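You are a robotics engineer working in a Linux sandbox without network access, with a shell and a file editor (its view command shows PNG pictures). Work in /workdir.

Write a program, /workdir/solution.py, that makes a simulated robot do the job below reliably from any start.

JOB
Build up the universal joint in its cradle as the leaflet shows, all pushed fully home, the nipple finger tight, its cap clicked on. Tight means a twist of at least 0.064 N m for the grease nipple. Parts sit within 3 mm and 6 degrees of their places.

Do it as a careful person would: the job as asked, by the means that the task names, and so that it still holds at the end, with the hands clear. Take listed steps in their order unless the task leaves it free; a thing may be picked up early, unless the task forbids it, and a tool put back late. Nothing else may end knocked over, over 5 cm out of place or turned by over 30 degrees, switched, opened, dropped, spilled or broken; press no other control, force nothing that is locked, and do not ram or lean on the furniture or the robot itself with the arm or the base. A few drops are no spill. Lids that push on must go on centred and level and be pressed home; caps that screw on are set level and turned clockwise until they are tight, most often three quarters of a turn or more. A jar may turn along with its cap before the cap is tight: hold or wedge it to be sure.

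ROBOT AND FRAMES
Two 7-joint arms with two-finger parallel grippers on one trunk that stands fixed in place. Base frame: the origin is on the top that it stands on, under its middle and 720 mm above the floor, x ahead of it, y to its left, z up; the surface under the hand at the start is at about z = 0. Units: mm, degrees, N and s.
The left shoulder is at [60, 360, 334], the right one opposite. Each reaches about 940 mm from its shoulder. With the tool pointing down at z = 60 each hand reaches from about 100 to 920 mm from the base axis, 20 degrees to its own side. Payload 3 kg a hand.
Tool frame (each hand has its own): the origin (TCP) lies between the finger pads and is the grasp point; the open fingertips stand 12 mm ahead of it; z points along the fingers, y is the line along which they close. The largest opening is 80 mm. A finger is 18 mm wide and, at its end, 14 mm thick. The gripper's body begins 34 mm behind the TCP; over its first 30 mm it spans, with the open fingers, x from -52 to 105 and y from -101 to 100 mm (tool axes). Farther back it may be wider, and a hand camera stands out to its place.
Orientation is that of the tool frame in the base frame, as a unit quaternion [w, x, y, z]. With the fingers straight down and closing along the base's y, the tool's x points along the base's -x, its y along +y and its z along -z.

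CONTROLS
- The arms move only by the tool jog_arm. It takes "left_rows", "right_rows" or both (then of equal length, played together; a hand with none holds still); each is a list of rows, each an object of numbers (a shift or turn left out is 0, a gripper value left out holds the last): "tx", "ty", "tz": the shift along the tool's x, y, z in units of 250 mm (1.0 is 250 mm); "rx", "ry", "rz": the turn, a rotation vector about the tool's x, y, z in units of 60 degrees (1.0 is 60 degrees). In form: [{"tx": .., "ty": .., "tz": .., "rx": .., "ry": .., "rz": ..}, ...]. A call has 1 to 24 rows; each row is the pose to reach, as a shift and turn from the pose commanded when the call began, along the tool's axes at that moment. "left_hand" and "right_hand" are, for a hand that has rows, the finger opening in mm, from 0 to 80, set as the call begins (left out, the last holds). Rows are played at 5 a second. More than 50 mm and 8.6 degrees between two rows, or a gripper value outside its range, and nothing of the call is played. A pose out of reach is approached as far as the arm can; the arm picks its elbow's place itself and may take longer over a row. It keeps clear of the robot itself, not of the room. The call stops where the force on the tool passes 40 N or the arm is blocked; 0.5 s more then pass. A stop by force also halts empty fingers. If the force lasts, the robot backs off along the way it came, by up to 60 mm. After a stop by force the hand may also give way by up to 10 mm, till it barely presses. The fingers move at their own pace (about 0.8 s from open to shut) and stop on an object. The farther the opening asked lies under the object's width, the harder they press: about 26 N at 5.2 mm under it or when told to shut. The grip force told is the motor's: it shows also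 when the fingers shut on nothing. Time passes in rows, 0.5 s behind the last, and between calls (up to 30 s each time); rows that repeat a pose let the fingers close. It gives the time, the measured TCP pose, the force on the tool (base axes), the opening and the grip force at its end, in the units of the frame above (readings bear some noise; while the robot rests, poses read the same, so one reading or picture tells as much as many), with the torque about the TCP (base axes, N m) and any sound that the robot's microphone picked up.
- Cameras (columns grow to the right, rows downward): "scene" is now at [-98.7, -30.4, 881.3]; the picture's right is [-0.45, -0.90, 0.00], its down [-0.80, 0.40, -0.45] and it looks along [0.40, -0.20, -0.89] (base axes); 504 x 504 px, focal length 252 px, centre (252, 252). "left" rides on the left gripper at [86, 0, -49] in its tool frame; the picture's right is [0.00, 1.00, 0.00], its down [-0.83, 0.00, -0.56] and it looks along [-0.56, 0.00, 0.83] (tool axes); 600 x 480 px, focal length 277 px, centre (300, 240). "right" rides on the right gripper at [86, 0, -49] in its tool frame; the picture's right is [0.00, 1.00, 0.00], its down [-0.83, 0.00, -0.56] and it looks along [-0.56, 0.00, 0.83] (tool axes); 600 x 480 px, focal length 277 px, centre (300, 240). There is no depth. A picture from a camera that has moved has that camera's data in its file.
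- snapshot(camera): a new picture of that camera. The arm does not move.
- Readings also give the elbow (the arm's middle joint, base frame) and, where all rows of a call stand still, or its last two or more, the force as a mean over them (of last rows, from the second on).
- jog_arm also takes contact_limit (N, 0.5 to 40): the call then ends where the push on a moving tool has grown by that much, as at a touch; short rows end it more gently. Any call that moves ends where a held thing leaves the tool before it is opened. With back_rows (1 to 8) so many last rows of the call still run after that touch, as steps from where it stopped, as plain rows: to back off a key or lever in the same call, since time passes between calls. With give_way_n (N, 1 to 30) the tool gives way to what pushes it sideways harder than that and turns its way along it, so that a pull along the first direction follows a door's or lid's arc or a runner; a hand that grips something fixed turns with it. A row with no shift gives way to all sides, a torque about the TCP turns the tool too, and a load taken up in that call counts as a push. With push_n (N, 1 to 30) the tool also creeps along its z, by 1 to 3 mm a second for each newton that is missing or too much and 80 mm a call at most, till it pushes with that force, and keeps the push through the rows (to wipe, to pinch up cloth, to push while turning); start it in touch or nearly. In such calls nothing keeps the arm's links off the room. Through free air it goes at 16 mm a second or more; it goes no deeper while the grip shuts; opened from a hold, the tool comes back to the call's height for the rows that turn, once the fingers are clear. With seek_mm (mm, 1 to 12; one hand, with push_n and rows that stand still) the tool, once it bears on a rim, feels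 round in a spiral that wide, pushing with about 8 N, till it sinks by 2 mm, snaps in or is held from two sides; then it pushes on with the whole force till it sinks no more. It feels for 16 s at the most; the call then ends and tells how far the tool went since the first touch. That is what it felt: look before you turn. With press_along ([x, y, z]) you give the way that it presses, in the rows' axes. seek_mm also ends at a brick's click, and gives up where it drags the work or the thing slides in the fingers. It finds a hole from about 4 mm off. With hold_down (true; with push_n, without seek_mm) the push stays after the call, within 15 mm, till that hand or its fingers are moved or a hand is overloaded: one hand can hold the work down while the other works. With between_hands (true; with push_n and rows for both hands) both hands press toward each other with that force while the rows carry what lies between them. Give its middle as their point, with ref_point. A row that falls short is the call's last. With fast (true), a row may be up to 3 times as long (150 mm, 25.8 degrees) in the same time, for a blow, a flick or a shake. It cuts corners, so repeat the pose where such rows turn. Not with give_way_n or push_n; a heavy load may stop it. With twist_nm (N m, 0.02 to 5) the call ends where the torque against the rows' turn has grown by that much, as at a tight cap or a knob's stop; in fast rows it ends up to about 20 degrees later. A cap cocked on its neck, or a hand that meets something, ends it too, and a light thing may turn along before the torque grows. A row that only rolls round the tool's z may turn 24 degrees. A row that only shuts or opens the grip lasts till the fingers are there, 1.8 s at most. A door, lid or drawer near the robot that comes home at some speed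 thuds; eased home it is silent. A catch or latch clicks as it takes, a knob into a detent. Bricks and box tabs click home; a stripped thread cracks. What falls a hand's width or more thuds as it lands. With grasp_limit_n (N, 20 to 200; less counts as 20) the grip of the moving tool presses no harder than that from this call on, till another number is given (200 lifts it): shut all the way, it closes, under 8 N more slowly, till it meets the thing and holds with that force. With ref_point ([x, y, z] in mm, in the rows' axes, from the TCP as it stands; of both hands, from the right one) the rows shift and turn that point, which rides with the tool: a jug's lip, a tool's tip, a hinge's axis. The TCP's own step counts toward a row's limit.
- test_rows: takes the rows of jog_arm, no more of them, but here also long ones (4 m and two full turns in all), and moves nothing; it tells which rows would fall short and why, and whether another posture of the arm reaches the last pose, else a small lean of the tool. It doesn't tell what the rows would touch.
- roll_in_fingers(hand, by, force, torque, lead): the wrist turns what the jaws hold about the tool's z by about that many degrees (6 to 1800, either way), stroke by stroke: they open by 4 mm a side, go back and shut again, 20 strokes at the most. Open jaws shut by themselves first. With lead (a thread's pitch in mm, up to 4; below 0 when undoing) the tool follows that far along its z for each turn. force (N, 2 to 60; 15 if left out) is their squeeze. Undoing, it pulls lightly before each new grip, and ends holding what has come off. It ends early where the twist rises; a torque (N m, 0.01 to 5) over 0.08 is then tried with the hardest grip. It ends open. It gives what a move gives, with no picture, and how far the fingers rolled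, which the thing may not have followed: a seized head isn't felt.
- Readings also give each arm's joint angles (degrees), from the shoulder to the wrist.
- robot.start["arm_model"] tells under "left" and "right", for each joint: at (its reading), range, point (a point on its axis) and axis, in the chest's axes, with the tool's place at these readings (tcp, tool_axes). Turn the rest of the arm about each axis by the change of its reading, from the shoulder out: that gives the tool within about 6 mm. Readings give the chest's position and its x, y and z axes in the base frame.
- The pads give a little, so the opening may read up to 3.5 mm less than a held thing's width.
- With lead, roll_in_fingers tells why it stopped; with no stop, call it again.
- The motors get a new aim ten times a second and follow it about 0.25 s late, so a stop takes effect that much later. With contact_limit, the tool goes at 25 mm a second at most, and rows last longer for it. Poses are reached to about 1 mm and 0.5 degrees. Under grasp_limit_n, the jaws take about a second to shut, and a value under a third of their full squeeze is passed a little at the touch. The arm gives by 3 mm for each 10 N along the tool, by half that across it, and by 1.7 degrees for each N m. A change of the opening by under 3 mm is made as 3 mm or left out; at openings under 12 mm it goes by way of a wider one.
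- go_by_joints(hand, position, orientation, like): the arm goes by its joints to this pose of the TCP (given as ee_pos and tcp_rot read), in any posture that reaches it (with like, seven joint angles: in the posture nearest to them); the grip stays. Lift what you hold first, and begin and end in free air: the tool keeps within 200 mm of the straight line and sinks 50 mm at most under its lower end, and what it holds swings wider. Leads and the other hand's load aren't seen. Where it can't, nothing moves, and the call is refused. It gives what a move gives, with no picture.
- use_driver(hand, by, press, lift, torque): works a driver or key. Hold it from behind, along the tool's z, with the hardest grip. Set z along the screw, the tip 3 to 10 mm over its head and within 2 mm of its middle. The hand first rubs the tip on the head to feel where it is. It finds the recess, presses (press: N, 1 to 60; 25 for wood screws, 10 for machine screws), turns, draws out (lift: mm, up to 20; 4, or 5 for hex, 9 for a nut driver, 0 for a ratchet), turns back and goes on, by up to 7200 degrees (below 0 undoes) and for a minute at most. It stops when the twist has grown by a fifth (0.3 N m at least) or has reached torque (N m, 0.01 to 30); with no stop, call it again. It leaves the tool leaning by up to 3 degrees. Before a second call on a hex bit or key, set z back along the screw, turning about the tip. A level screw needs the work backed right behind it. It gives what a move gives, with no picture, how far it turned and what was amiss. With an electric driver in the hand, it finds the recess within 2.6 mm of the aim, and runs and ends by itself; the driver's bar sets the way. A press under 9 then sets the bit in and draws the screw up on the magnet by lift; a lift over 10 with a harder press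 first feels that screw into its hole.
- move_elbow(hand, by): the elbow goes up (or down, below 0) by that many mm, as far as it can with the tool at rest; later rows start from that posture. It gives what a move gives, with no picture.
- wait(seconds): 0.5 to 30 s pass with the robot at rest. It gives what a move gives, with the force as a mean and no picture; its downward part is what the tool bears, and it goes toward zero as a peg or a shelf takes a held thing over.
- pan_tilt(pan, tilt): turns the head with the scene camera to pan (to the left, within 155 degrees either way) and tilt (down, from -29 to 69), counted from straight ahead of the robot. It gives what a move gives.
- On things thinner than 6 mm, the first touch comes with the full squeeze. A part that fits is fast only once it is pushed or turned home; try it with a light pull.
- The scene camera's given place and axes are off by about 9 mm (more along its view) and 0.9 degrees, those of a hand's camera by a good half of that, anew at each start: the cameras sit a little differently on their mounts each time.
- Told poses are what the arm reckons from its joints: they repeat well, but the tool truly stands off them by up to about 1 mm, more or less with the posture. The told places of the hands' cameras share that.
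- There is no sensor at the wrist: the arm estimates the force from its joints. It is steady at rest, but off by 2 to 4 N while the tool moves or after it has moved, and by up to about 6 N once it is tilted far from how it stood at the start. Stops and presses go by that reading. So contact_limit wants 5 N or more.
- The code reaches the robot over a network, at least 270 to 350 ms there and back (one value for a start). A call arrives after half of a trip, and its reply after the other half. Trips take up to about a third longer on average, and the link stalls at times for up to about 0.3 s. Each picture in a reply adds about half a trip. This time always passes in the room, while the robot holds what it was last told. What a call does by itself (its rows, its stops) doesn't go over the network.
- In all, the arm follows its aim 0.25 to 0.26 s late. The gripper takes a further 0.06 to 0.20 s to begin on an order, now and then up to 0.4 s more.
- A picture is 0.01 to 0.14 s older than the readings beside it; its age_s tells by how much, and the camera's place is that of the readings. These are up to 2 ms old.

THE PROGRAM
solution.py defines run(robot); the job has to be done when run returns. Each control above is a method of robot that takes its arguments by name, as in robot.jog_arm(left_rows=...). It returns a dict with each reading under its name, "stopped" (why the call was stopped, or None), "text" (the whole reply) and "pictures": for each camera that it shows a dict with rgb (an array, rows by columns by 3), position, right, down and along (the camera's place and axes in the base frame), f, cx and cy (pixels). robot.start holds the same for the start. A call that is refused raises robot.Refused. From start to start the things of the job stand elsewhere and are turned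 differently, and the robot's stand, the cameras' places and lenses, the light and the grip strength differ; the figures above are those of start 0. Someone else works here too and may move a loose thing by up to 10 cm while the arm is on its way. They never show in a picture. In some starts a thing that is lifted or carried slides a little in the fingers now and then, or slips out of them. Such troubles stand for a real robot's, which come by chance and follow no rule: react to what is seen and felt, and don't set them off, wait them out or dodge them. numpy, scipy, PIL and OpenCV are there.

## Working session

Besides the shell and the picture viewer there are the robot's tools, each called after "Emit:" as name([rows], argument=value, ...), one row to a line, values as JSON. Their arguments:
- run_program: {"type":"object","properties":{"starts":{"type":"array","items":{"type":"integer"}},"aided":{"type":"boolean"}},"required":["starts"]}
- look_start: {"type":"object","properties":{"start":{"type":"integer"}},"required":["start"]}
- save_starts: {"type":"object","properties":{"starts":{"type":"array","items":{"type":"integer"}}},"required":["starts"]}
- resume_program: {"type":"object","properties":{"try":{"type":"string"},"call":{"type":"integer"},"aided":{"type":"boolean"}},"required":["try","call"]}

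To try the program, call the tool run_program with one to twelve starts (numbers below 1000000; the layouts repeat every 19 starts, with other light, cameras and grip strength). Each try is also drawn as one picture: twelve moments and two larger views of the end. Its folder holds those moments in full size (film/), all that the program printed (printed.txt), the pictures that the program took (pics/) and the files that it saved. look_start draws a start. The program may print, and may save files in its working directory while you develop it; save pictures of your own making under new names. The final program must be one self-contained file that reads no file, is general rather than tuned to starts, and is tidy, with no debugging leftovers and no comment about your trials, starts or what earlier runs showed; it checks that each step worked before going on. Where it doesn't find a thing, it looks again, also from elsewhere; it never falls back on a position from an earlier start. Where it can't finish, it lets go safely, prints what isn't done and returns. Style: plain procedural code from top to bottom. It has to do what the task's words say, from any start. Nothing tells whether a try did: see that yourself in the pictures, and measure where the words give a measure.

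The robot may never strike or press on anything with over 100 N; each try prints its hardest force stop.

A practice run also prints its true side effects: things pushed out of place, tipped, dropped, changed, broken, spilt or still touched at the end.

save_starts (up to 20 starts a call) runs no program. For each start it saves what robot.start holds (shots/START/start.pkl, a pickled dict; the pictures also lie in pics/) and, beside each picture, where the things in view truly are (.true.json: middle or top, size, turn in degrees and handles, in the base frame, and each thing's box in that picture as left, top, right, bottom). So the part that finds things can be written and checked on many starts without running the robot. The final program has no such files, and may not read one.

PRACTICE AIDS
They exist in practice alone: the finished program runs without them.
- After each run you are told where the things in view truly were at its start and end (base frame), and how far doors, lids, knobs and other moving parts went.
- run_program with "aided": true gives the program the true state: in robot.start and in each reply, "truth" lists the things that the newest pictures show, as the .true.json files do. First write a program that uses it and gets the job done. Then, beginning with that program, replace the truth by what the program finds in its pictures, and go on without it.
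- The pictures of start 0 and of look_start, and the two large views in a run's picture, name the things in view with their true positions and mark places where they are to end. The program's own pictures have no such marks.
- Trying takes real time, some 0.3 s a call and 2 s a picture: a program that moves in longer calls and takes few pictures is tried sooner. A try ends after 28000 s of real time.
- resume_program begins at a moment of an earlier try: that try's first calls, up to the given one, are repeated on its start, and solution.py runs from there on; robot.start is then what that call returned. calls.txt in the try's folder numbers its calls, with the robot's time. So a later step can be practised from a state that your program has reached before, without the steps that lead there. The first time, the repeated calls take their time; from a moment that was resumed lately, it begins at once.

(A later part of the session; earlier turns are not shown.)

```bash
cd /workdir; cat src/65_measuring.py src/70_grips.py
```

```text
# ---------------------------------------------------------------- measuring close up

def measure_cross(view):
    """Corrects the pose of the cross, and of the kit with it. Tells whether the cross was seen."""
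    tubes, cover, before = cross_model(), cross_cover(), STATE["cross"]
    level = np.r_[before[0][:2], STATE["kit"][0][2]], about(Z, turn_vector(before[1])[2])
    pose = search_pose(view, tubes, [level], grid((5, 5, 1), 1), cover)[0]
    pose = fit_pose([view], tubes, pose, np.array([3, 3, 0.5, 0.1, 0.1, 2]), cover, (4, 2.5, 2, 1.5))
    share = support(view, moved(tubes, pose), cover)
    print(f'   cross v{view.get("n")}', pose[0].round(2), turn_vector(pose[1]).round(2), round(share, 2))  # DEV
    shown(view, moved(tubes, pose), cover)  # DEV
    if share > 0.4:
        STATE["kit"], STATE["cross"] = shifted(STATE["kit"], (pose[0] - before[0]) * [1, 1, 0]), pose
    return share > 0.4


def measure_kit(views):
    """Corrects how the board is turned, from the parts that wait in their holders."""
    waiting = moved(tubes_of(parts_on("kit")), inverse(STATE["kit"]))
    turned = [spun(STATE["kit"], yaw) for yaw in sorted(np.arange(-6, 6.1, 0.5), key=abs)]
    pose = search_pose(views[0], waiting + CRADLE_TUBES, turned, grid((2, 2, 0), 1), reluctance=0.002)[0]
    STATE["kit"] = fit_pose(views, waiting + CRADLE_TUBES, pose, np.array([1, 1, 0.01, 0.01, 0.01, 0.5]), (), (2.5, 1.5))
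    print('   kit', STATE["kit"][0].round(2), turn_vector(STATE["kit"][1]).round(2), [round(support(view, moved(waiting, STATE["kit"])), 2) for view in views if waiting])  # DEV
    shown(views[0], moved(waiting + CRADLE_TUBES, STATE["kit"]))  # DEV


def measure_resting(view, part):
    """Corrects the pose of a part that waits to be picked up. Tells whether it was seen."""
    tubes, before = PART_TUBES[part["kind"]], pose_of(part)
    cover = tubes_of(others(parts_on("kit"), [part])) + holder_tubes()
    pose = search_pose(view, tubes, [before], grid((10, 10, 0), 0.8), cover, reluctance=0.01, kind=part["kind"])[0]
    model = moved(tubes, (np.zeros(3), pose[1]))
    centre, axes = fit_pose([view], model, (pose[0], np.eye(3)), np.array([2, 2, 0.3, 1, 1, 2]), cover, (2.5, 1.5))
    pose = centre, axes @ pose[1]
    print(f'   resting v{view.get("n")}', part["kind"], pose[0].round(2), (pose[0] - before[0]).round(2), pose[1][:, 2].round(2), end='')  # DEV
    seen = is_seen(view, part["kind"], pose, cover)
    if seen:
        note_pose(part, "kit", pose)
    return seen


def holder_tubes():
    stands = [(np.array(centre) - Z * 12, Z, 7, 14, 0) for centre in HOLDERS["nipple"]]
    return moved(stands, STATE["kit"])


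def measure_held_ring(view, part):
    """A held ring is seen edge-on. Its far end stands out; its near end is only used once it is known to have slid."""
    centre, axes = part["pose"]
    model = moved(PART_TUBES[part["kind"]][:1], (np.zeros(3), axes))
    expected = compose(view["tool"], (centre, np.eye(3)))
    near_end = moved([((12, 0, -8), Y, 9, 13, 0)], view["tool"])
    shifts = grid((8, 0, 9), 0.5)
    for likely in (length(shifts) == 0, abs(shifts[:, 0]) < 1.2 + 0.35 * shifts[:, 2], length(shifts) < 9):
        pose = search_pose(view, model, [expected], shifts[likely] @ view["tool"][1].T, reluctance=0.01)[0]
        pose = fit_pose([view], model, pose, np.array([0.5, 0.01, 0.5, 0.01, 0.01, 0.01]), near_end, (2.5, 1.5))
        end = outline(view, moved(model, pose), near_end)[0]
        inside, outside = (tint(view, COLOUR[part["kind"]], end + (pose[0] - end) * by) for by in (0.05, -0.05))
        share = support(view, moved(model, pose), near_end)
        print(f'   held v{view.get("n")}', part["kind"], likely.sum(), compose(inverse(expected), pose)[0].round(2), round(share, 2), np.round([inside.mean(), outside.mean()], 2))  # DEV
        if share > 0.6 and np.median(inside - outside) > 0.04:
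            shown(view, moved(model, pose))  # DEV
            part["pose"] = place(inverse(view["tool"]), pose[0]), axes
            return True
    return False


def measure_held(view, part, cover=()):
    """Corrects the pose of a part in the fingers, where it may have slid or swung. Tells whether it was seen."""
    if part["kind"] in RINGS:
        return measure_held_ring(view, part)
    centre, axes = part["pose"]
    model = moved(PART_TUBES[part["kind"]], (np.zeros(3), axes))
    expected = compose(view["tool"], (centre, np.eye(3)))
    tilted = [(expected[0], expected[1] @ about(Y, tilt)) for tilt in sorted(range(-20, 21, 5), key=abs)]
    pose = search_pose(view, model, tilted, grid((8, 0, 8), 0.7) @ view["tool"][1].T, cover, reluctance=0.02)[0]
    slid = length(pose[0] - expected[0]) > 2.5 or length(turn_vector(pose[1] @ expected[1].T)) > 6
    spread = np.array([1.5, 0.2, 1.5 if slid else 0.5, 0.5, 3 if slid else 1, 0.5])
    pose = fit_pose([view], model, pose, spread, cover, (2.5, 1.5), pose if slid else expected)
    share = support(view, moved(model, pose), cover)
    print(f'   held v{view.get("n")}', part["kind"], compose(inverse(expected), pose)[0].round(2), turn_vector(expected[1].T @ pose[1]).round(1), 'SLID' if slid else '', round(share, 2))  # DEV
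    shown(view, moved(model, pose), cover)  # DEV
    if share > 0.35:
        part["pose"] = compose(inverse(view["tool"]), (pose[0], pose[1] @ axes))
    return share > 0.35


def seat(axis, distance):
    """The pose of a part that sits this far out along an axis of the cross."""
    return compose(STATE["cross"], (axis * distance, upright(axis)))


def distance_out(pose, axis):
    return place(inverse(STATE["cross"]), pose[0]) @ axis


def measure_seated(view, part, low, high):
    """Corrects how far out on its seat a part sits, between these bounds. Tells whether it was seen there."""
    tubes, axis = PART_TUBES[part["kind"]], part["seat"]
    cover = moved(CROSS_TUBES + CROSS_BODY, STATE["cross"]) + tubes_of(others(parts_on("cross"), [part]))
    middle = seat(axis, (low + high) / 2)
    pose = search_pose(view, tubes, [middle], grid((0, 0, (high - low) / 2), 0.5) @ middle[1].T, cover, kind=part["kind"])[0]
    pose = fit_pose([view], tubes, pose, np.array([0.2, 0.2, 2, 1, 1, 0.1]), cover, (2.5, 1.5))
    print(f'   seated v{view.get("n")}', part["kind"], axis, round(distance_out(pose, axis), 2), 'tilt', round(angle_between(pose[1][:, 2], middle[1][:, 2]), 1), end='')  # DEV
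    seen = is_seen(view, part["kind"], pose, cover)
    if seen:
        note_pose(part, "cross", seat(axis, distance_out(pose, axis)))
    return seen



# ---------------------------------------------------------------- ways to hold and to push a part
# A grip is a tool pose in the frame of the part.

SIDE_ON = np.column_stack([Z, Y, -X])
OPENING = {"dust ring": 18.0, "seal": 18.0, "cup": 50.0, "nipple": 28.0, "cap": 26.0}
RELEASE = {"dust ring": 12.0, "seal": 12.0, "cup": 47.0, "nipple": 25.0, "cap": 24.0}
PUSH_OPENING = {"dust ring": 26.0, "seal": 26.0, "cup": 20.0, "cap": 0.0}

# How far from the middle of the cross a part is still clear of its seat, from where on it stays when let go,
# and how far in the hand takes it.
CLEAR = {"dust ring": 71.0, "seal": 71.0, "cup": 82.0, "nipple": 35.0, "cap": 47.0}
ENGAGED = {"dust ring": 58.7, "seal": 58.7, "cup": 66.0, "nipple": 29.0, "cap": 37.0}
TAKEN_TO = {"dust ring": 54.0, "seal": 57.3, "cup": 53.0, "nipple": 25.5, "cap": 28.0}

FAIR_MERIT = 0.2


def both_ways(grips):
    return [spun(grip, angle) for grip in grips for angle in (0, 180)]


def tip_depth(tilt):
    """How far the lowest corner of the fingertips lies under the TCP when the tool leans."""
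    return FINGERTIP * np.cos(np.radians(tilt)) + PAD_HALF_WIDTH * abs(np.sin(np.radians(tilt)))


def from_the_end(tip_height, tilts):
    """Grips from the outer end of a part, with the lowest corner of the fingertips at a height along it."""
    return both_ways((Z * (tip_height + tip_depth(tilt)), about(Y, tilt - 90) @ SIDE_ON) for tilt in tilts)


def grips_for(kind):
    """Rings are pinched by their wall, at one side; cups are held across, nipple and cap from above."""
    if kind in RINGS:
        return [compose(grip, (-X * 21.6, np.eye(3))) for grip in both_ways([spun((X * 5, SIDE_ON), 90)])]
    if kind == "cup":
        return both_ways((X * (tip_depth(tilt) - 9), about(Y, tilt) @ SIDE_ON) for tilt in range(-40, 41, 10))
    if kind == "nipple":
        return from_the_end(-3.5, [0, 15, 30, 45])
    return from_the_end(-5, [0, 15]) + [shifted(grip, X * 6) for grip in from_the_end(-5, [25, 40, 52])]


def pushes_for(kind):
    """Tool poses that touch a part's outer face: astride the journal, or with the fingertips on the cap."""
    if kind == "cap":
        return from_the_end(HALF[kind], [0, 15, 30])
    return both_ways([(X * 3.5 + Z * (HALF[kind] + PAD_HALF_WIDTH), SIDE_ON)])


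def from_above(pose, grip, step):
    """The angles by which a grip may be turned round a part so that the hand still comes from above."""
    return [angle for angle in np.arange(0, 360, step) if compose(spun(pose, angle), grip)[1][2, 2] < -0.55]


def pick_strokes(part, grip):
    """Strokes that come down on a part and take it up, or off the journal on which it hangs."""
    pose, kind = pose_of(part), part["kind"]
    if part["on"] == "cross":
        strokes = seat_strokes(part["seat"], grip, CLEAR[kind], distance_out(pose, part["seat"]))
        return [stroke[::-1] for stroke in strokes]
    strokes = []
    for angle in from_above(pose, grip, {"nipple": 60, "cup": 7.5}.get(kind, 15)):
        # A hand that leans sideways takes a cup higher up, to keep its lower finger off the frame.
        rise = min(13.5 * abs(np.sin(np.radians(angle))), 3.5) if kind == "cup" else 0
        grasp = compose(spun(pose, angle), shifted(grip, X * rise))
        strokes.append([backed(grasp, 60), grasp, shifted(grasp, Z * 20), shifted(grasp, Z * 110)])
    return strokes


def seat_strokes(axis, grip, outer, inner):
    """Strokes that come down beside a seat and then go in along it."""
    strokes = []
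    for angle in from_above(seat(axis, 0), grip, 30 if axis[2] else 15):
        start, end = (compose(spun(seat(axis, distance), angle), grip) for distance in (outer, inner))
        strokes.append([backed(start, 40), start, end, backed(end, 60)])
    return strokes


def place_options(hand, part, axis, grip):
    kind = part["kind"]
    strokes = seat_strokes(axis, grip, CLEAR[kind], max(TAKEN_TO[kind], HOME[kind]))
    without = [part] + [fitted for fitted in parts_on("cross") if fitted["kind"] == "nipple"]
    return ranked(hand, strokes, [RELEASE[kind], WIDTH[kind]], without)


def ways_to_pick(part):
    """For each hand and grip that can pick a part up, the options to do so."""
    kind, ways = part["kind"], {}
    for hand, (number, grip) in itertools.product(HANDS, enumerate(grips_for(kind))):
        options = ranked(hand, pick_strokes(part, grip), [OPENING[kind], WIDTH[kind]], [part])
        if options:
            ways[hand, number] = options[:10]
    return ways


def ways_to_place(part, axis, holds):
    """For each of these hands and grips, the options to put a part on a seat."""
    grips = grips_for(part["kind"])
    return {(hand, number): place_options(hand, part, axis, grips[number])[:10] for hand, number in holds}


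def carries(picking, placing):
    """The options to pick a part up, each rated together with the best way to put it down afterwards."""
    return [(max(min(merit, put[0]) + (merit + put[0]) / 5 - effort(posture, put[3]) for put in placing[hold]),
             hand, stroke, posture)
            for hold in picking if placing[hold] for merit, hand, stroke, posture in picking[hold]]


def best_merit(options):
    return max([option[0] for option in options], default=-2)


def seats_for(part):
    """The goal of a part, and then the free journals on which it could change hands or grips."""
    taken = [fitted["seat"] for fitted in others(parts_on("cross"), [part]) if fitted["kind"] == part["kind"]]
    free = [axis for axis in JOURNALS if all(axis @ other < 1 for other in taken + [part["goal"]])]
    return [part["goal"]] + ([] if part["goal"][2] else free)


def plan_carry(part):
    """The seat to take a part to, and the options to pick it up for that: straight to its goal if that is fair."""
    picking, plans = ways_to_pick(part), []
    for axis in seats_for(part)[:1 if part["on"] == "cross" else None]:
        plans.append((axis, carries(picking, ways_to_place(part, axis, picking))))
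        if best_merit(plans[-1][1]) > FAIR_MERIT:
            break
    return max(plans, key=lambda plan: best_merit(plan[1]) - 0.15 * (plan is not plans[0]))


def share_out(parts):
    """These parts in the order of the journals that get them, so that the hardest carry is the easiest."""
    picking = [ways_to_pick(part) for part in parts]
    placing = [ways_to_place(parts[0], axis, set().union(*picking)) for axis in JOURNALS]
    table = np.array([[best_merit(carries(picks, puts)) for puts in placing] for picks in picking])
    print('   share', parts[0]["kind"], '\n', table.round(2))  # DEV
    table[:, 0] = np.maximum(table[:, 0], np.minimum(table[:, 1:].max(axis=1), FAIR_MERIT))
    orders = itertools.permutations(range(len(parts)))
    return [parts[k] for k in max(orders, key=lambda order: sorted(table[order, range(len(parts))].round(2)))]
```

```bash
cd /workdir; cat src/80_steps.py src/90_run.py src/dev_helpers.py dev/build.sh dev/x_short.py dev/ed.py; ls dev
```

```text
# ---------------------------------------------------------------- the steps

def withdraw(robot, hand, opening=None):
    """Backs the tool out along its fingers, first opening them if asked."""
    here = aimed_pose(hand)
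    waiting = [] if opening is None else [(here, 1)] * 4
    move(robot, hand, *waiting, (backed(here, 22), 8), (backed(here, 60), 20), opening=opening)


def come_down(robot, hand, goal, opening, tolerance):
    """Lines the tool up over a goal and lowers it there. Tells whether nothing was in the way."""
    above = backed(goal, min(30, length(goal[0] - aimed_pose(hand)[0])))
    if not move(robot, hand, (above, 5), (backed(goal, 6), 5), (goal, 2), opening=opening, contact_limit=8):
        withdraw(robot, hand)
        return False
    settle(robot, hand, tolerance)
    return True


def pick_up(robot, part):
    """Takes a part from where it rests or hangs, in a grip that suits its next seat."""
    kind = part["kind"]
    axis, options = plan_carry(part)
    hand, stroke = begin_best(robot, options)
    if hand is None:
        return
    stroke = [compose(inverse(pose_of(part)), pose) for pose in stroke]
    view = take_view(robot, hand)
    if not (check_seat(view, part) if part["on"] == "cross" else measure_resting(view, part)):
        part["on"] = None
        return
    _, grasp, free, away = (compose(pose_of(part), pose) for pose in stroke)
    if not come_down(robot, hand, grasp, OPENING[kind], 0.9 if kind in RINGS else 1.4):
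        return
    if abs(set_fingers(robot, hand, 0) - WIDTH[kind] + 1) > 2.5:
        withdraw(robot, hand, OPENING[kind])
        return
    if part["on"] == "kit":
        part["rest"] = part["pose"]
    note_pose(part, hand, pose_of(part))
    part.update(pose=(part["pose"][0] * [1, 0, 1], part["pose"][1]), seat=axis, home=False)
    move(robot, hand, (free, 7), (away, 23))


def seating_pose(part, distance):
    """The tool pose, turned as little as can be, that puts a held part on the line of its seat."""
    centre, axes = seat(part["seat"], distance)
    tool = aimed_pose(part["on"])[1]
    tool = swing(tool @ part["pose"][1][:, 2], axes[:, 2]) @ tool
    return centre - tool @ part["pose"][0], tool


def put_on(robot, part):
    """Takes a held part to its seat, slides or presses it on and lets go."""
    hand, kind = part["on"], part["kind"]
    for axis in [part["seat"]] + seats_for(part)[1:]:
        if part["on"] == hand and begin_best(robot, place_options(hand, part, axis, inverse(part["pose"])))[0]:
            break
    else:
        put_back(robot, part)
        return
    part["seat"] = axis
    view = take_view(robot, hand)
    measure_held(view, part)
    if not measure_cross(view):
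        find_cross_again(robot, [hand])
        return
    if not come_down(robot, hand, seating_pose(part, CLEAR[kind]), None, 1.2) or part["on"] != hand:
        return
    view = take_view(robot, hand)
    measure_cross(view)
    measure_held(view, part, moved(cross_model() + CROSS_BODY, STATE["cross"]))
    STATE["heard"] = ""
    step = max(0.9, (CLEAR[kind] - TAKEN_TO[kind]) / 20)
    start, end = seating_pose(part, CLEAR[kind]), seating_pose(part, TAKEN_TO[kind])
    move(robot, hand, (start, 2), (end, step), contact_limit=16 if kind == "cap" else 8)
    if part["on"] != hand:
        withdraw(robot, hand, RELEASE[kind])
        return
    distance = distance_out(pose_of(part), axis)
    print('   taken to', distance.round(2), STATE["heard"])  # DEV
    if distance > ENGAGED[kind]:
        move(robot, hand, (start, 4))
        withdraw(robot, hand)
        part["misses"] += 1
        if part["misses"] % 2 == 0:
            put_back(robot, part)
        return
    note_pose(part, "cross", seat(axis, distance))
    part["fast"] = "snap" in STATE["heard"]
    withdraw(robot, hand, RELEASE[kind])
    check_seat(take_view(robot, hand), part)


def at_goal(part):
    return part["on"] == "cross" and np.array_equal(part["seat"], part["goal"])


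def check_seat(view, part, span=5):
    """Measures how far out a part sits, and notes whether it is home. Tells whether it was seen."""
    kind = part["kind"]
    measure_cross(view)
    expected = distance_out(pose_of(part), part["seat"])
    seen = measure_seated(view, part, max(expected - span, HOME[kind] - 1.5), max(expected, HOME[kind]) + span)
    part["home"] = (seen and distance_out(pose_of(part), part["seat"]) < HOME[kind] + 1.3
                    and at_goal(part) and (part["fast"] or not part["seat"][2]))
    if not seen:
        part["on"] = None
    return seen


def line_up_push(robot, kind, axis, outer, inner, opening, without):
    """Brings the fingers down in front of a seat. Gives the hand and its pose in the frame of the seat."""
    strokes = [stroke for push in pushes_for(kind) for stroke in seat_strokes(axis, push, outer, inner)]
    hand, stroke = begin_best(robot, [option for hand in HANDS for option in ranked(hand, strokes, [opening], without)])
    if hand is not None:
        push = compose(inverse(seat(axis, outer)), stroke[1])
        if not measure_cross(take_view(robot, hand)):
            find_cross_again(robot, HANDS)
        elif come_down(robot, hand, compose(seat(axis, outer), push), opening, 1.2):
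            return hand, push
    return None, None


def push_home(robot, part):
    """Pushes a part that hangs on its seat as far as it goes."""
    kind, axis = part["kind"], part["seat"]
    outer = max(distance_out(pose_of(part), axis) + 6, 0 if axis[2] else JOURNAL_END - 4)
    hand, push = line_up_push(robot, kind, axis, outer, HOME[kind], PUSH_OPENING[kind], [part])
    if hand is None:
        return
    near, end = (compose(seat(axis, HOME[kind] + by), push) for by in (2, -7 if kind == "cap" else -2.3))
    move(robot, hand, (near, 2), (end, 0.8), contact_limit=18 if kind == "cap" else 8)
    distance = distance_out(compose(tool_pose(hand), inverse(push)), axis)
    print('   pushed to', distance.round(2), reading(hand, "wrist_force"))  # DEV
    note_pose(part, "cross", seat(axis, distance))
    part["fast"] = True
    clear = compose(seat(axis, distance + 4), push)
    move(robot, hand, (clear, 3), (backed(clear, 22), 8), (backed(clear, 60), 20))
    check_seat(take_view(robot, hand), part)


def slide_kit(robot, axis, by):
    """Slides the kit away from the end of a journal, with open fingers that bear on the two journals across it."""
    touch = JOURNAL_RADIUS - HALF["seal"]
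    for _ in range(3):
        hand, push = line_up_push(robot, "seal", axis, touch + 6, touch + 1, 76, [])
        if hand is not None:
            move(robot, hand, (compose(seat(axis, touch - by), push), 3), contact_limit=32)
            distance = distance_out(compose(tool_pose(hand), inverse(push)), axis)
            clear = compose(seat(axis, distance + 6), push)
            move(robot, hand, (clear, 3), (backed(clear, 60), 15))
            for name in ("kit", "cross"):
                STATE[name] = compose(STATE[name], (axis * (distance + 2 - touch), np.eye(3)))
            find_cross_again(robot, HANDS)
            return


def make_room(robot):
    """Slides the kit by less than 5 cm if it stands so near the base of an arm that a journal is hard to reach."""
    centre, axes = STATE["cross"]
    facing = min(JOURNALS, key=lambda axis: axes[0] @ axis)
    part = STATE["parts"][0]
    if all(best_merit(place_options(hand, part, facing, grip)) < 0.5 for hand in HANDS for grip in grips_for("seal")):
        slide_kit(robot, facing, 44)
        slide_kit(robot, max(JOURNALS, key=lambda axis: centre[1] * axes[1] @ axis), 25)


def screw_in(robot, part):
    """Turns the nipple, which stands in its hole, until it is finger tight."""
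    distance = distance_out(pose_of(part), Z)
    strokes = seat_strokes(Z, grips_for("nipple")[0], distance + 15, distance)
    strokes = [stroke[:3] + [spun(stroke[2], angle) for angle in (-50, 0, 50, 0)] + stroke[3:] for stroke in strokes]
    hand, stroke = begin_best(robot, [option for hand in HANDS
                                      for option in ranked(hand, strokes, [OPENING["nipple"]], [part])])
    if hand is None:
        return
    grip = compose(inverse(seat(Z, distance)), stroke[2])
    if not (check_seat(take_view(robot, hand), part)
            and come_down(robot, hand, compose(pose_of(part), grip), OPENING["nipple"], 0.8)):
        return
    take_view(robot, hand)  # DEV
    for _ in range(4):
        reply = robot.roll_in_fingers(hand=hand, by=720, force=15, torque=0.1, lead=1.5)
        note_reply(hand, reply)
        debug('roll', hand, reply)  # DEV
        if reply["stopped"]:
            break
    part["fast"] = "torque asked" in str(reply["stopped"])
    note_pose(part, "cross", seat(Z, distance_out(compose(tool_pose(hand), inverse(grip)), Z)))
    withdraw(robot, hand)
    check_seat(take_view(robot, hand), part)


def find_cross_again(robot, hands):
    """Looks for the cross from higher up, in case the kit has been moved. Gives the picture, or None."""
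    before = STATE["cross"]
    for view in look_from_above(robot, hands, [(before[0], 300)]):
        search_cross(view, 120)
        STATE["cross"] = fit_pose([view], cross_model(), STATE["cross"], np.array([5, 5, 0.3, 0.1, 0.1, 4]), cross_cover())
        if support(view, moved(cross_model(), STATE["cross"]), cross_cover()) > 0.4:
            STATE["kit"] = compose(STATE["cross"], compose(inverse(before), STATE["kit"]))
            measure_kit([view])
            return view
        STATE["cross"] = before
    return None


def search_part(robot, part):
    view = find_cross_again(robot, HANDS)
    if view and part["kind"] == "cap":
        for _, pose in spot_cap(view)[:1]:
            note_pose(part, "kit", pose)
            return True
    return False


def put_back(robot, part):
    """Sets a held part down where it was picked up."""
    hand, kind = part["on"], part["kind"]
    if hand not in HANDS:
        return
    strokes = pick_strokes(dict(part, on="kit", pose=part["rest"]), inverse(part["pose"]))
    stroke = begin_best(robot, ranked(hand, [stroke[:2] for stroke in strokes], [RELEASE[kind]]))[1]
    if stroke:
        move(robot, hand, (stroke[1], 3), contact_limit=8)
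        part.update(on="kit", pose=part["rest"])
        withdraw(robot, hand, RELEASE[kind])


def install(robot, part):
    """Brings a part home on its seat from wherever it is. Tells whether that worked."""
    STATE["tried"] = []
    for _ in range(14):
        print('STEP', part["kind"], part["goal"], part["seat"], part["on"], STATE["readings"]["t"], 'calls', CALLS[0])  # DEV
        if part["on"] is None:
            if not search_part(robot, part):
                return False
        elif part["on"] in HANDS:
            put_on(robot, part)
        elif not at_goal(part):
            pick_up(robot, part)
        elif part["kind"] == "nipple":
            screw_in(robot, part)
        else:
            push_home(robot, part)
        if part["home"]:
            return True
    return False


def inspect(robot):
    """Looks at the whole cross, and measures the outermost part on each journal."""
    outermost = {tuple(part["seat"]): part for part in parts_on("cross") if not part["seat"][2]}
    for view in look_from_above(robot, HANDS, [(STATE["cross"][0], 190)]):
        for part in outermost.values():
            check_seat(view, part, 25)


def finish(robot, parts):
    """Works on these parts until a look at the cross shows that they are all home. Gives one that is not, or None."""
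    for _ in range(4):
        for part in parts:
            if not part["home"] and not install(robot, part):
                return part
        inspect(robot)
        if all(part["home"] for part in parts):
            break
    return next((part for part in parts if not part["home"]), None)


def take_stock(start):
    STATE.update(readings=start, aim={}, heard="", tried=[], parts=list_parts())
    STATE["mount"] = {"scene": (np.zeros(3), np.eye(3)), "left": NOMINAL_MOUNT, "right": NOMINAL_MOUNT}
    STATE["shoulder"], STATE["told offset"] = {}, {}
    for hand in HANDS:
        STATE["shoulder"][hand] = np.add(start["chest position"], start["arm_model"][hand]["point"][0])
        told_tool = compose(told_camera(start["pictures"][hand]), inverse(NOMINAL_MOUNT))
        STATE["told offset"][hand] = told_tool[0] - reading(hand, "ee_pos")


def build_joint(robot):
    """Does the steps of the leaflet in their order. Gives what could not be done, or None."""
    overviews = find_kit(robot)
    if not overviews:
        return "the kit was not found, so nothing is fitted"
    measure_kit(overviews)
    spots = [spot for view in overviews for spot in spot_cap(view)]
    if spots:
        note_pose(STATE["parts"][-1], "kit", max(spots, key=lambda spot: spot[0])[1])
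    make_room(robot)
    due = []
    for kind in HOME:
        parts = [part for part in STATE["parts"] if part["kind"] == kind]
        for part, axis in zip(share_out(parts), JOURNALS) if len(parts) > 1 else [(parts[0], Z)]:
            part["goal"] = axis
            due.append(part)
        due = dev_filter(due)  # DEV
        failed = finish(robot, due)
        if failed:
            return f"a {failed['kind']} could not be fitted, and the steps after it are left undone"
    return None


def run(robot):
    robot = Counted(robot)  # DEV
    take_stock(robot.start)
    undone = build_joint(robot)
    for part in parts_on(*HANDS):
        put_back(robot, part)
    for hand in HANDS:
        park(robot, hand)
    print(f"Not finished: {undone}." if undone else "The universal joint is built up.")
    print('END', STATE["readings"]["t"], 'calls', CALLS[0])  # DEV
import pickle, time  # DEV
STD=('stopped','text','t','chest position','chest axes','head pan, tilt','truth','pictures','taken','stops so far')  # DEV
VERBOSE=[1]  # DEV
def debug(tag,hand,r,aim=None,joints=None):  # DEV
    ex={k:v for k,v in r.items() if k not in STD and not k.startswith('left_') and not k.startswith('right_') and 'joints allow' not in k and not k.startswith('stopped in')}  # DEV
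    e='' if aim is None else (tool_pose(hand)[0]-aim[0]).round(1).tolist()+[round(float(length(turn_vector(tool_pose(hand)[1]@aim[1].T))),1)]  # DEV
    if VERBOSE[0] or ex or r['stopped']:  # DEV
        print('  ',tag,hand[0],r['t'],r[hand+'_ee_pos'],'e',e,'F',r[hand+'_wrist_force'],'op',r[hand+'_opening'],r[hand+'_grip_force'],'J',[round(v) for v in r[hand+'_joint angles']],'' if joints is None else int(abs(np.array(r[hand+'_joint angles'])-joints).max()),ex or '',(r['stopped'] or '')[:70])  # DEV
def snap(robot,h,name):  # DEV
    r=robot.snapshot(camera=h)  # DEV
    pickle.dump((r['pictures'][h],{k:v for k,v in STATE['readings'].items() if k!='pictures'},r.get('truth')),open(name+'.pkl','wb'))  # DEV
    return r  # DEV
def near(r,p,d=30):  # DEV
    return [(t['name'],t['centre'],t['yaw'],t['tilt']) for t in r.get('truth') or [] if np.linalg.norm(np.array(t['centre'])-p)<d]  # DEV
KEPT=[0]  # DEV
def keep(view):  # DEV
    KEPT[0]+=1; view['n']=KEPT[0]  # DEV
    v={k:x for k,x in view.items()}; v['image']=np.clip(view['image']+.5,0,255).astype(np.uint8)  # DEV
    st={k:x for k,x in STATE.items() if k!='readings'}; st['readings']={k:x for k,x in STATE['readings'].items() if k not in ('pictures','truth')}  # DEV
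    pickle.dump((v,st),open(f'v{KEPT[0]:03d}.pkl','wb'))  # DEV
def shown(view,tubes,cover=()):  # DEV
    P=outline(view,tubes,cover)[0]  # DEV
    if 'n' in view and len(P):  # DEV
        with open('marks.pkl','ab') as f: pickle.dump((view['n'],project(view,P)),f)  # DEV
CALLS=[0]  # DEV
class Counted:  # DEV
    def __init__(s,r): s.r=r; s.start=r.start; s.Refused=r.Refused  # DEV
    def __getattr__(s,n):  # DEV
        def f(**k):  # DEV
            CALLS[0]+=1; return getattr(s.r,n)(**k)  # DEV
        return f  # DEV
def dev_filter(due): return due  # DEV
#!/bin/bash
# dev/build.sh [final] [extra.py]
cd /workdir
if [ "$1" = final ]; then
  cat src/[0-9]*.py | grep -v '# DEV$' | python3 -c "
import sys,re
s=sys.stdin.read()
s=re.sub(r'\n{4,}','\n\n\n',s).rstrip('\n')+'\n'
open('solution.py','w').write(s)"
else
  cat src/[0-8]*.py src/dev_helpers.py src/9*.py $1 > solution.py
fi
python3 -m py_compile solution.py
def dev_filter(due): return [p for p in due if p["goal"][0] < -0.5 or p["goal"][2]]
def rep(f,*pairs):
    p='/workdir/src/'+f; s=open(p).read()
    for a,b in zip(pairs[::2],pairs[1::2]):
        assert s.count(a)==1,(f,s.count(a),a)
        s=s.replace(a,b)
    open(p,'w').write(s)
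def cut(f,start,end,new):
    p='/workdir/src/'+f; s=open(p).read()
    assert s.count(start)==1,(f,s.count(start),start)
    i=s.index(start); j=s.index(end,i+1) if end else len(s)
    open(p,'w').write(s[:i]+new+s[j:])
ba.py
build.sh
cal_left0.pkl
dv.py
e1.py
ed.py
edge.py
embed.py
exp.sh
fake.py
geo2.py
geo_cross.py
geo_fing.py
ik.py
kin.py
layouts.py
lib0.py
lib1.py
mock.py
mont.py
mount0.pkl
show.py
src_v1
t.py
t_c2.py
t_c3.py
t_cal.py
t_cap.py
t_cap2.py
t_cap3.py
t_col.py
t_cups.py
t_fing.py
t_held.py
t_kit.py
t_lens.py
t_models.py
t_models2.py
t_models3.py
t_models4.py
t_probe.py
t_share.py
t_slot.py
t_spot.py
t_wb.py
x_probe.py
x_probe2.py
x_short.py
x_tol.py
```

```bash
cd /workdir; cat dev/x_tol.py | cut -c1-220 | tail -70; cat dev/mock.py | head -120
```

```text
import base64,zlib
def restore(robot):
    STATE.update(pickle.loads(zlib.decompress(base64.b64decode('eJzFWHtUFNcdXtyHoT7OESQ1NhEVoqQmoAaDBwh3BAromsWsohvCax+zzMK+OjNrgIa4DSgsZyhUJiWEJpJTDzGixdaIRC2zvjUgUG1rFQIYAli0QNVETXj07mM2KbIMnnoO948d7vndx/f9vvvdmR9mwXtv
def run(robot):
    restore(robot); VERBOSE[0]=0
    hand='left'; part=parts_on(hand)[0]; axis=part['seat']
    view=take_view(robot,hand); measure_cross(view); measure_held(view,part)
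    R=aimed_pose(hand)[1]
    def attempt(dx,dz,mode,r=1.5):
        off=R@[dx+.5,0,dz-1.3]
        a,b,c=(shifted(seating_pose(part,d),off) for d in (70,67,57.3))
        move(robot,hand,(a,3),(b,2.6))
        p0=tool_pose(hand)[0]; f0=reading(hand,'wrist_force'); t0=STATE['readings']['t']
        if mode=='dither':
            L=line(b,c,0.42)
            poses=[shifted(p,R@[np.cos(k*1.57),0,np.sin(k*1.57)]*r*min(1,(len(L)-1-k)/4)) for k,p in enumerate(L)]
            jog(robot,hand,poses,contact_limit=12)
        elif mode=='rock':
            L=line(b,c,0.42)
            poses=[(p[0]+R@[np.cos(k*1.05),0,np.sin(k*1.05)]*r*min(1,(len(L)-1-k)/4),p[1]) for k,p in enumerate(L)]
            jog(robot,hand,poses,contact_limit=12)
        elif mode=='give':
            jog(robot,hand,line(b,c,0.7),give_way_n=2)
        elif mode=='seek':
            d=R.T@unit(c[0]-b[0])
            jog(robot,hand,[b]*3,push_n=5,seek_mm=2.5,press_along=d.round(3).tolist()); STATE['aim'][hand]=None
            print(STATE['readings']['text'][-300:])
        if part['on']!=hand: raise SystemExit
        print('try',dx,dz,mode,r,'real off',(R.T@(p0-b[0])+[dx,0,dz]).round(1),'to',distance_out(pose_of(part),axis).round(1),'off',(R.T@(tool_pose(hand)[0]-seating_pose(part,distance_out(pose_of(part),axis))[0])).round(
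        a=shifted(seating_pose(part,70),R@[.5,0,-1.3]); move(robot,hand,(shifted(seating_pose(part,distance_out(pose_of(part),axis)),R@[.5,0,-1.3]),3),(a,3))
    for mode in ('dither','rock','give'):
        for dx,dz in ((0,1.5),(1.5,0),(0,-1.5),(-1.5,0)):
            attempt(dx,dz,mode)
        view=take_view(robot,hand); measure_cross(view); measure_held(view,part)
    attempt(0,1.5,'seek'); attempt(1.5,-1,'seek')
    view=take_view(robot,hand); measure_cross(view); measure_held(view,part)
# mock.py dx dy [capx capy] : runs the planning with a kinematic stand-in and no pictures
import sys,pickle,glob,time,os
for f in sorted(glob.glob('/workdir/src/[0-8]*.py'))+['/workdir/src/dev_helpers.py','/workdir/src/90_run.py']: exec(compile(open(f).read(),f,'exec'))
np.set_printoptions(precision=2,suppress=True,linewidth=200)
A=[float(a) for a in sys.argv[1:] if a!='v']; VERBOSE[0]='v' in sys.argv
KIT=(np.array([280.+A[0],-186.2+A[1],94.2]),np.eye(3)); CAP=np.array(A[2:4] or [67,-38.])
class Mock:
    class Refused(Exception): pass
    def __init__(s):
        s.start=pickle.load(open('/workdir/shots/0/start.pkl','rb')); s.t=0; s.cpu=time.process_time(); s.think=0; s.hold=0
        s.q={h:np.array(s.start[h+'_joint angles']) for h in HANDS}; s.op={h:80. for h in HANDS}; s.cmd={}
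    def reply(s,dt,**k):
        c=time.process_time()-s.cpu; s.think+=c; s.t+=dt+c
        if parts_on(*HANDS): s.hold+=dt+c
        r={'t':round(s.t,1),'stopped':None,'text':'',**k}
        for h in HANDS:
            p,R=s.cmd.get(h) or tool_at(h,s.q[h]); x,y,z,w=Rotation.from_matrix(R).as_quat()
            r.update({h+'_ee_pos':p.round(1).tolist(),h+'_tcp_rot':[w,x,y,z],h+'_opening':s.op[h],h+'_grip_force':0,h+'_wrist_force':[0,0,0],h+'_joint angles':s.q[h].tolist()})
        s.cpu=time.process_time(); return r
    def go_by_joints(s,hand,position,orientation,like):
        d=abs(np.array(like)-s.q[hand]).max(); s.q[hand]=np.array(like); s.cmd[hand]=None; return s.reply(1.2+d/45)
    def test_rows(s,**k): s.t+=.35; return {'text':'ok'}
    def jog_arm(s,**k):
        t0=time.process_time()
        h='left' if 'left_rows' in k else 'right'; rows=k[h+'_rows']; assert 1<=len(rows)<=24
        base=s.cmd.get(h) or tool_at(h,s.q[h]); last=base; dt=.9
        for r in rows:
            p=compose(base,(np.array([r['tx'],r['ty'],r['tz']])*250,turn(np.array([r['rx'],r['ry'],r['rz']])*60)))
            d=length(p[0]-last[0]); assert d<=50 and length(turn_vector(p[1]@last[1].T))<=8.6; last=p
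            dt+=max(.2,d/25 if 'contact_limit' in k else 0)
        Q=postures(h,last)
        if len(Q): s.q[h]=Q[length(Q-s.q[h]).argmin()]
        else: print('OUT OF REACH',last[0])
        s.cmd[h]=last; o=k.get(h+'_hand'); extra={}
        if o is not None:
            near=[p for p in parts_on('kit','cross') if length(pose_of(p)[0]-last[0])<30 and not p['home']]
            s.op[h]=max(o,WIDTH[near[0]['kind']]-.7) if near else o
        if k.get('contact_limit')==16: extra['heard']='snap'
        s.cpu+=time.process_time()-t0
        return s.reply(dt,**extra)
    def roll_in_fingers(s,hand,**k):
        s.cmd[hand]=shifted(s.cmd[hand],-Z*2.5); return s.reply(90,stopped='torque asked')
R=Mock()
def take_view(robot,camera): R.t+=.5; PICS[0]+=1; return {'camera':camera}
PICS=[0]
def find_kit(robot):
    STATE['kit']=STATE['cross']=KIT; STATE['level']=94.2
    for hand in HANDS[::-1]:
        centre, own_side = STATE["cross"][0], -Y @ MIRROR[hand]
        targets = [(centre + own_side * 70, 350), (centre, 250), (centre + X * 45, 200), (centre - own_side * 35, 185)]
        assert look_from_above(robot, [hand], targets, (80, 55, 20, 70))
    return [1]
def spot_cap(v):
    p=KIT[0]+np.r_[CAP,BOARD_TOP+7]; p[2]-=15*(off_board(p)>0); return [(1,(p,np.eye(3)))]
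def measure_cross(v): return True
def measure_kit(v): pass
def find_cross_again(robot,hands): return look_from_above(robot, hands, [(STATE['cross'][0], 300)])[0]
def measure_resting(v,p): return True
def measure_held(v,p,c=()): return True
def measure_seated(v,p,lo,hi):
    note_pose(p,'cross',seat(p['seat'],max(distance_out(pose_of(p),p['seat']),HOME[p['kind']]))); return True
run(R); print('think',R.think,'hold',R.hold,'pics',PICS[0])
```

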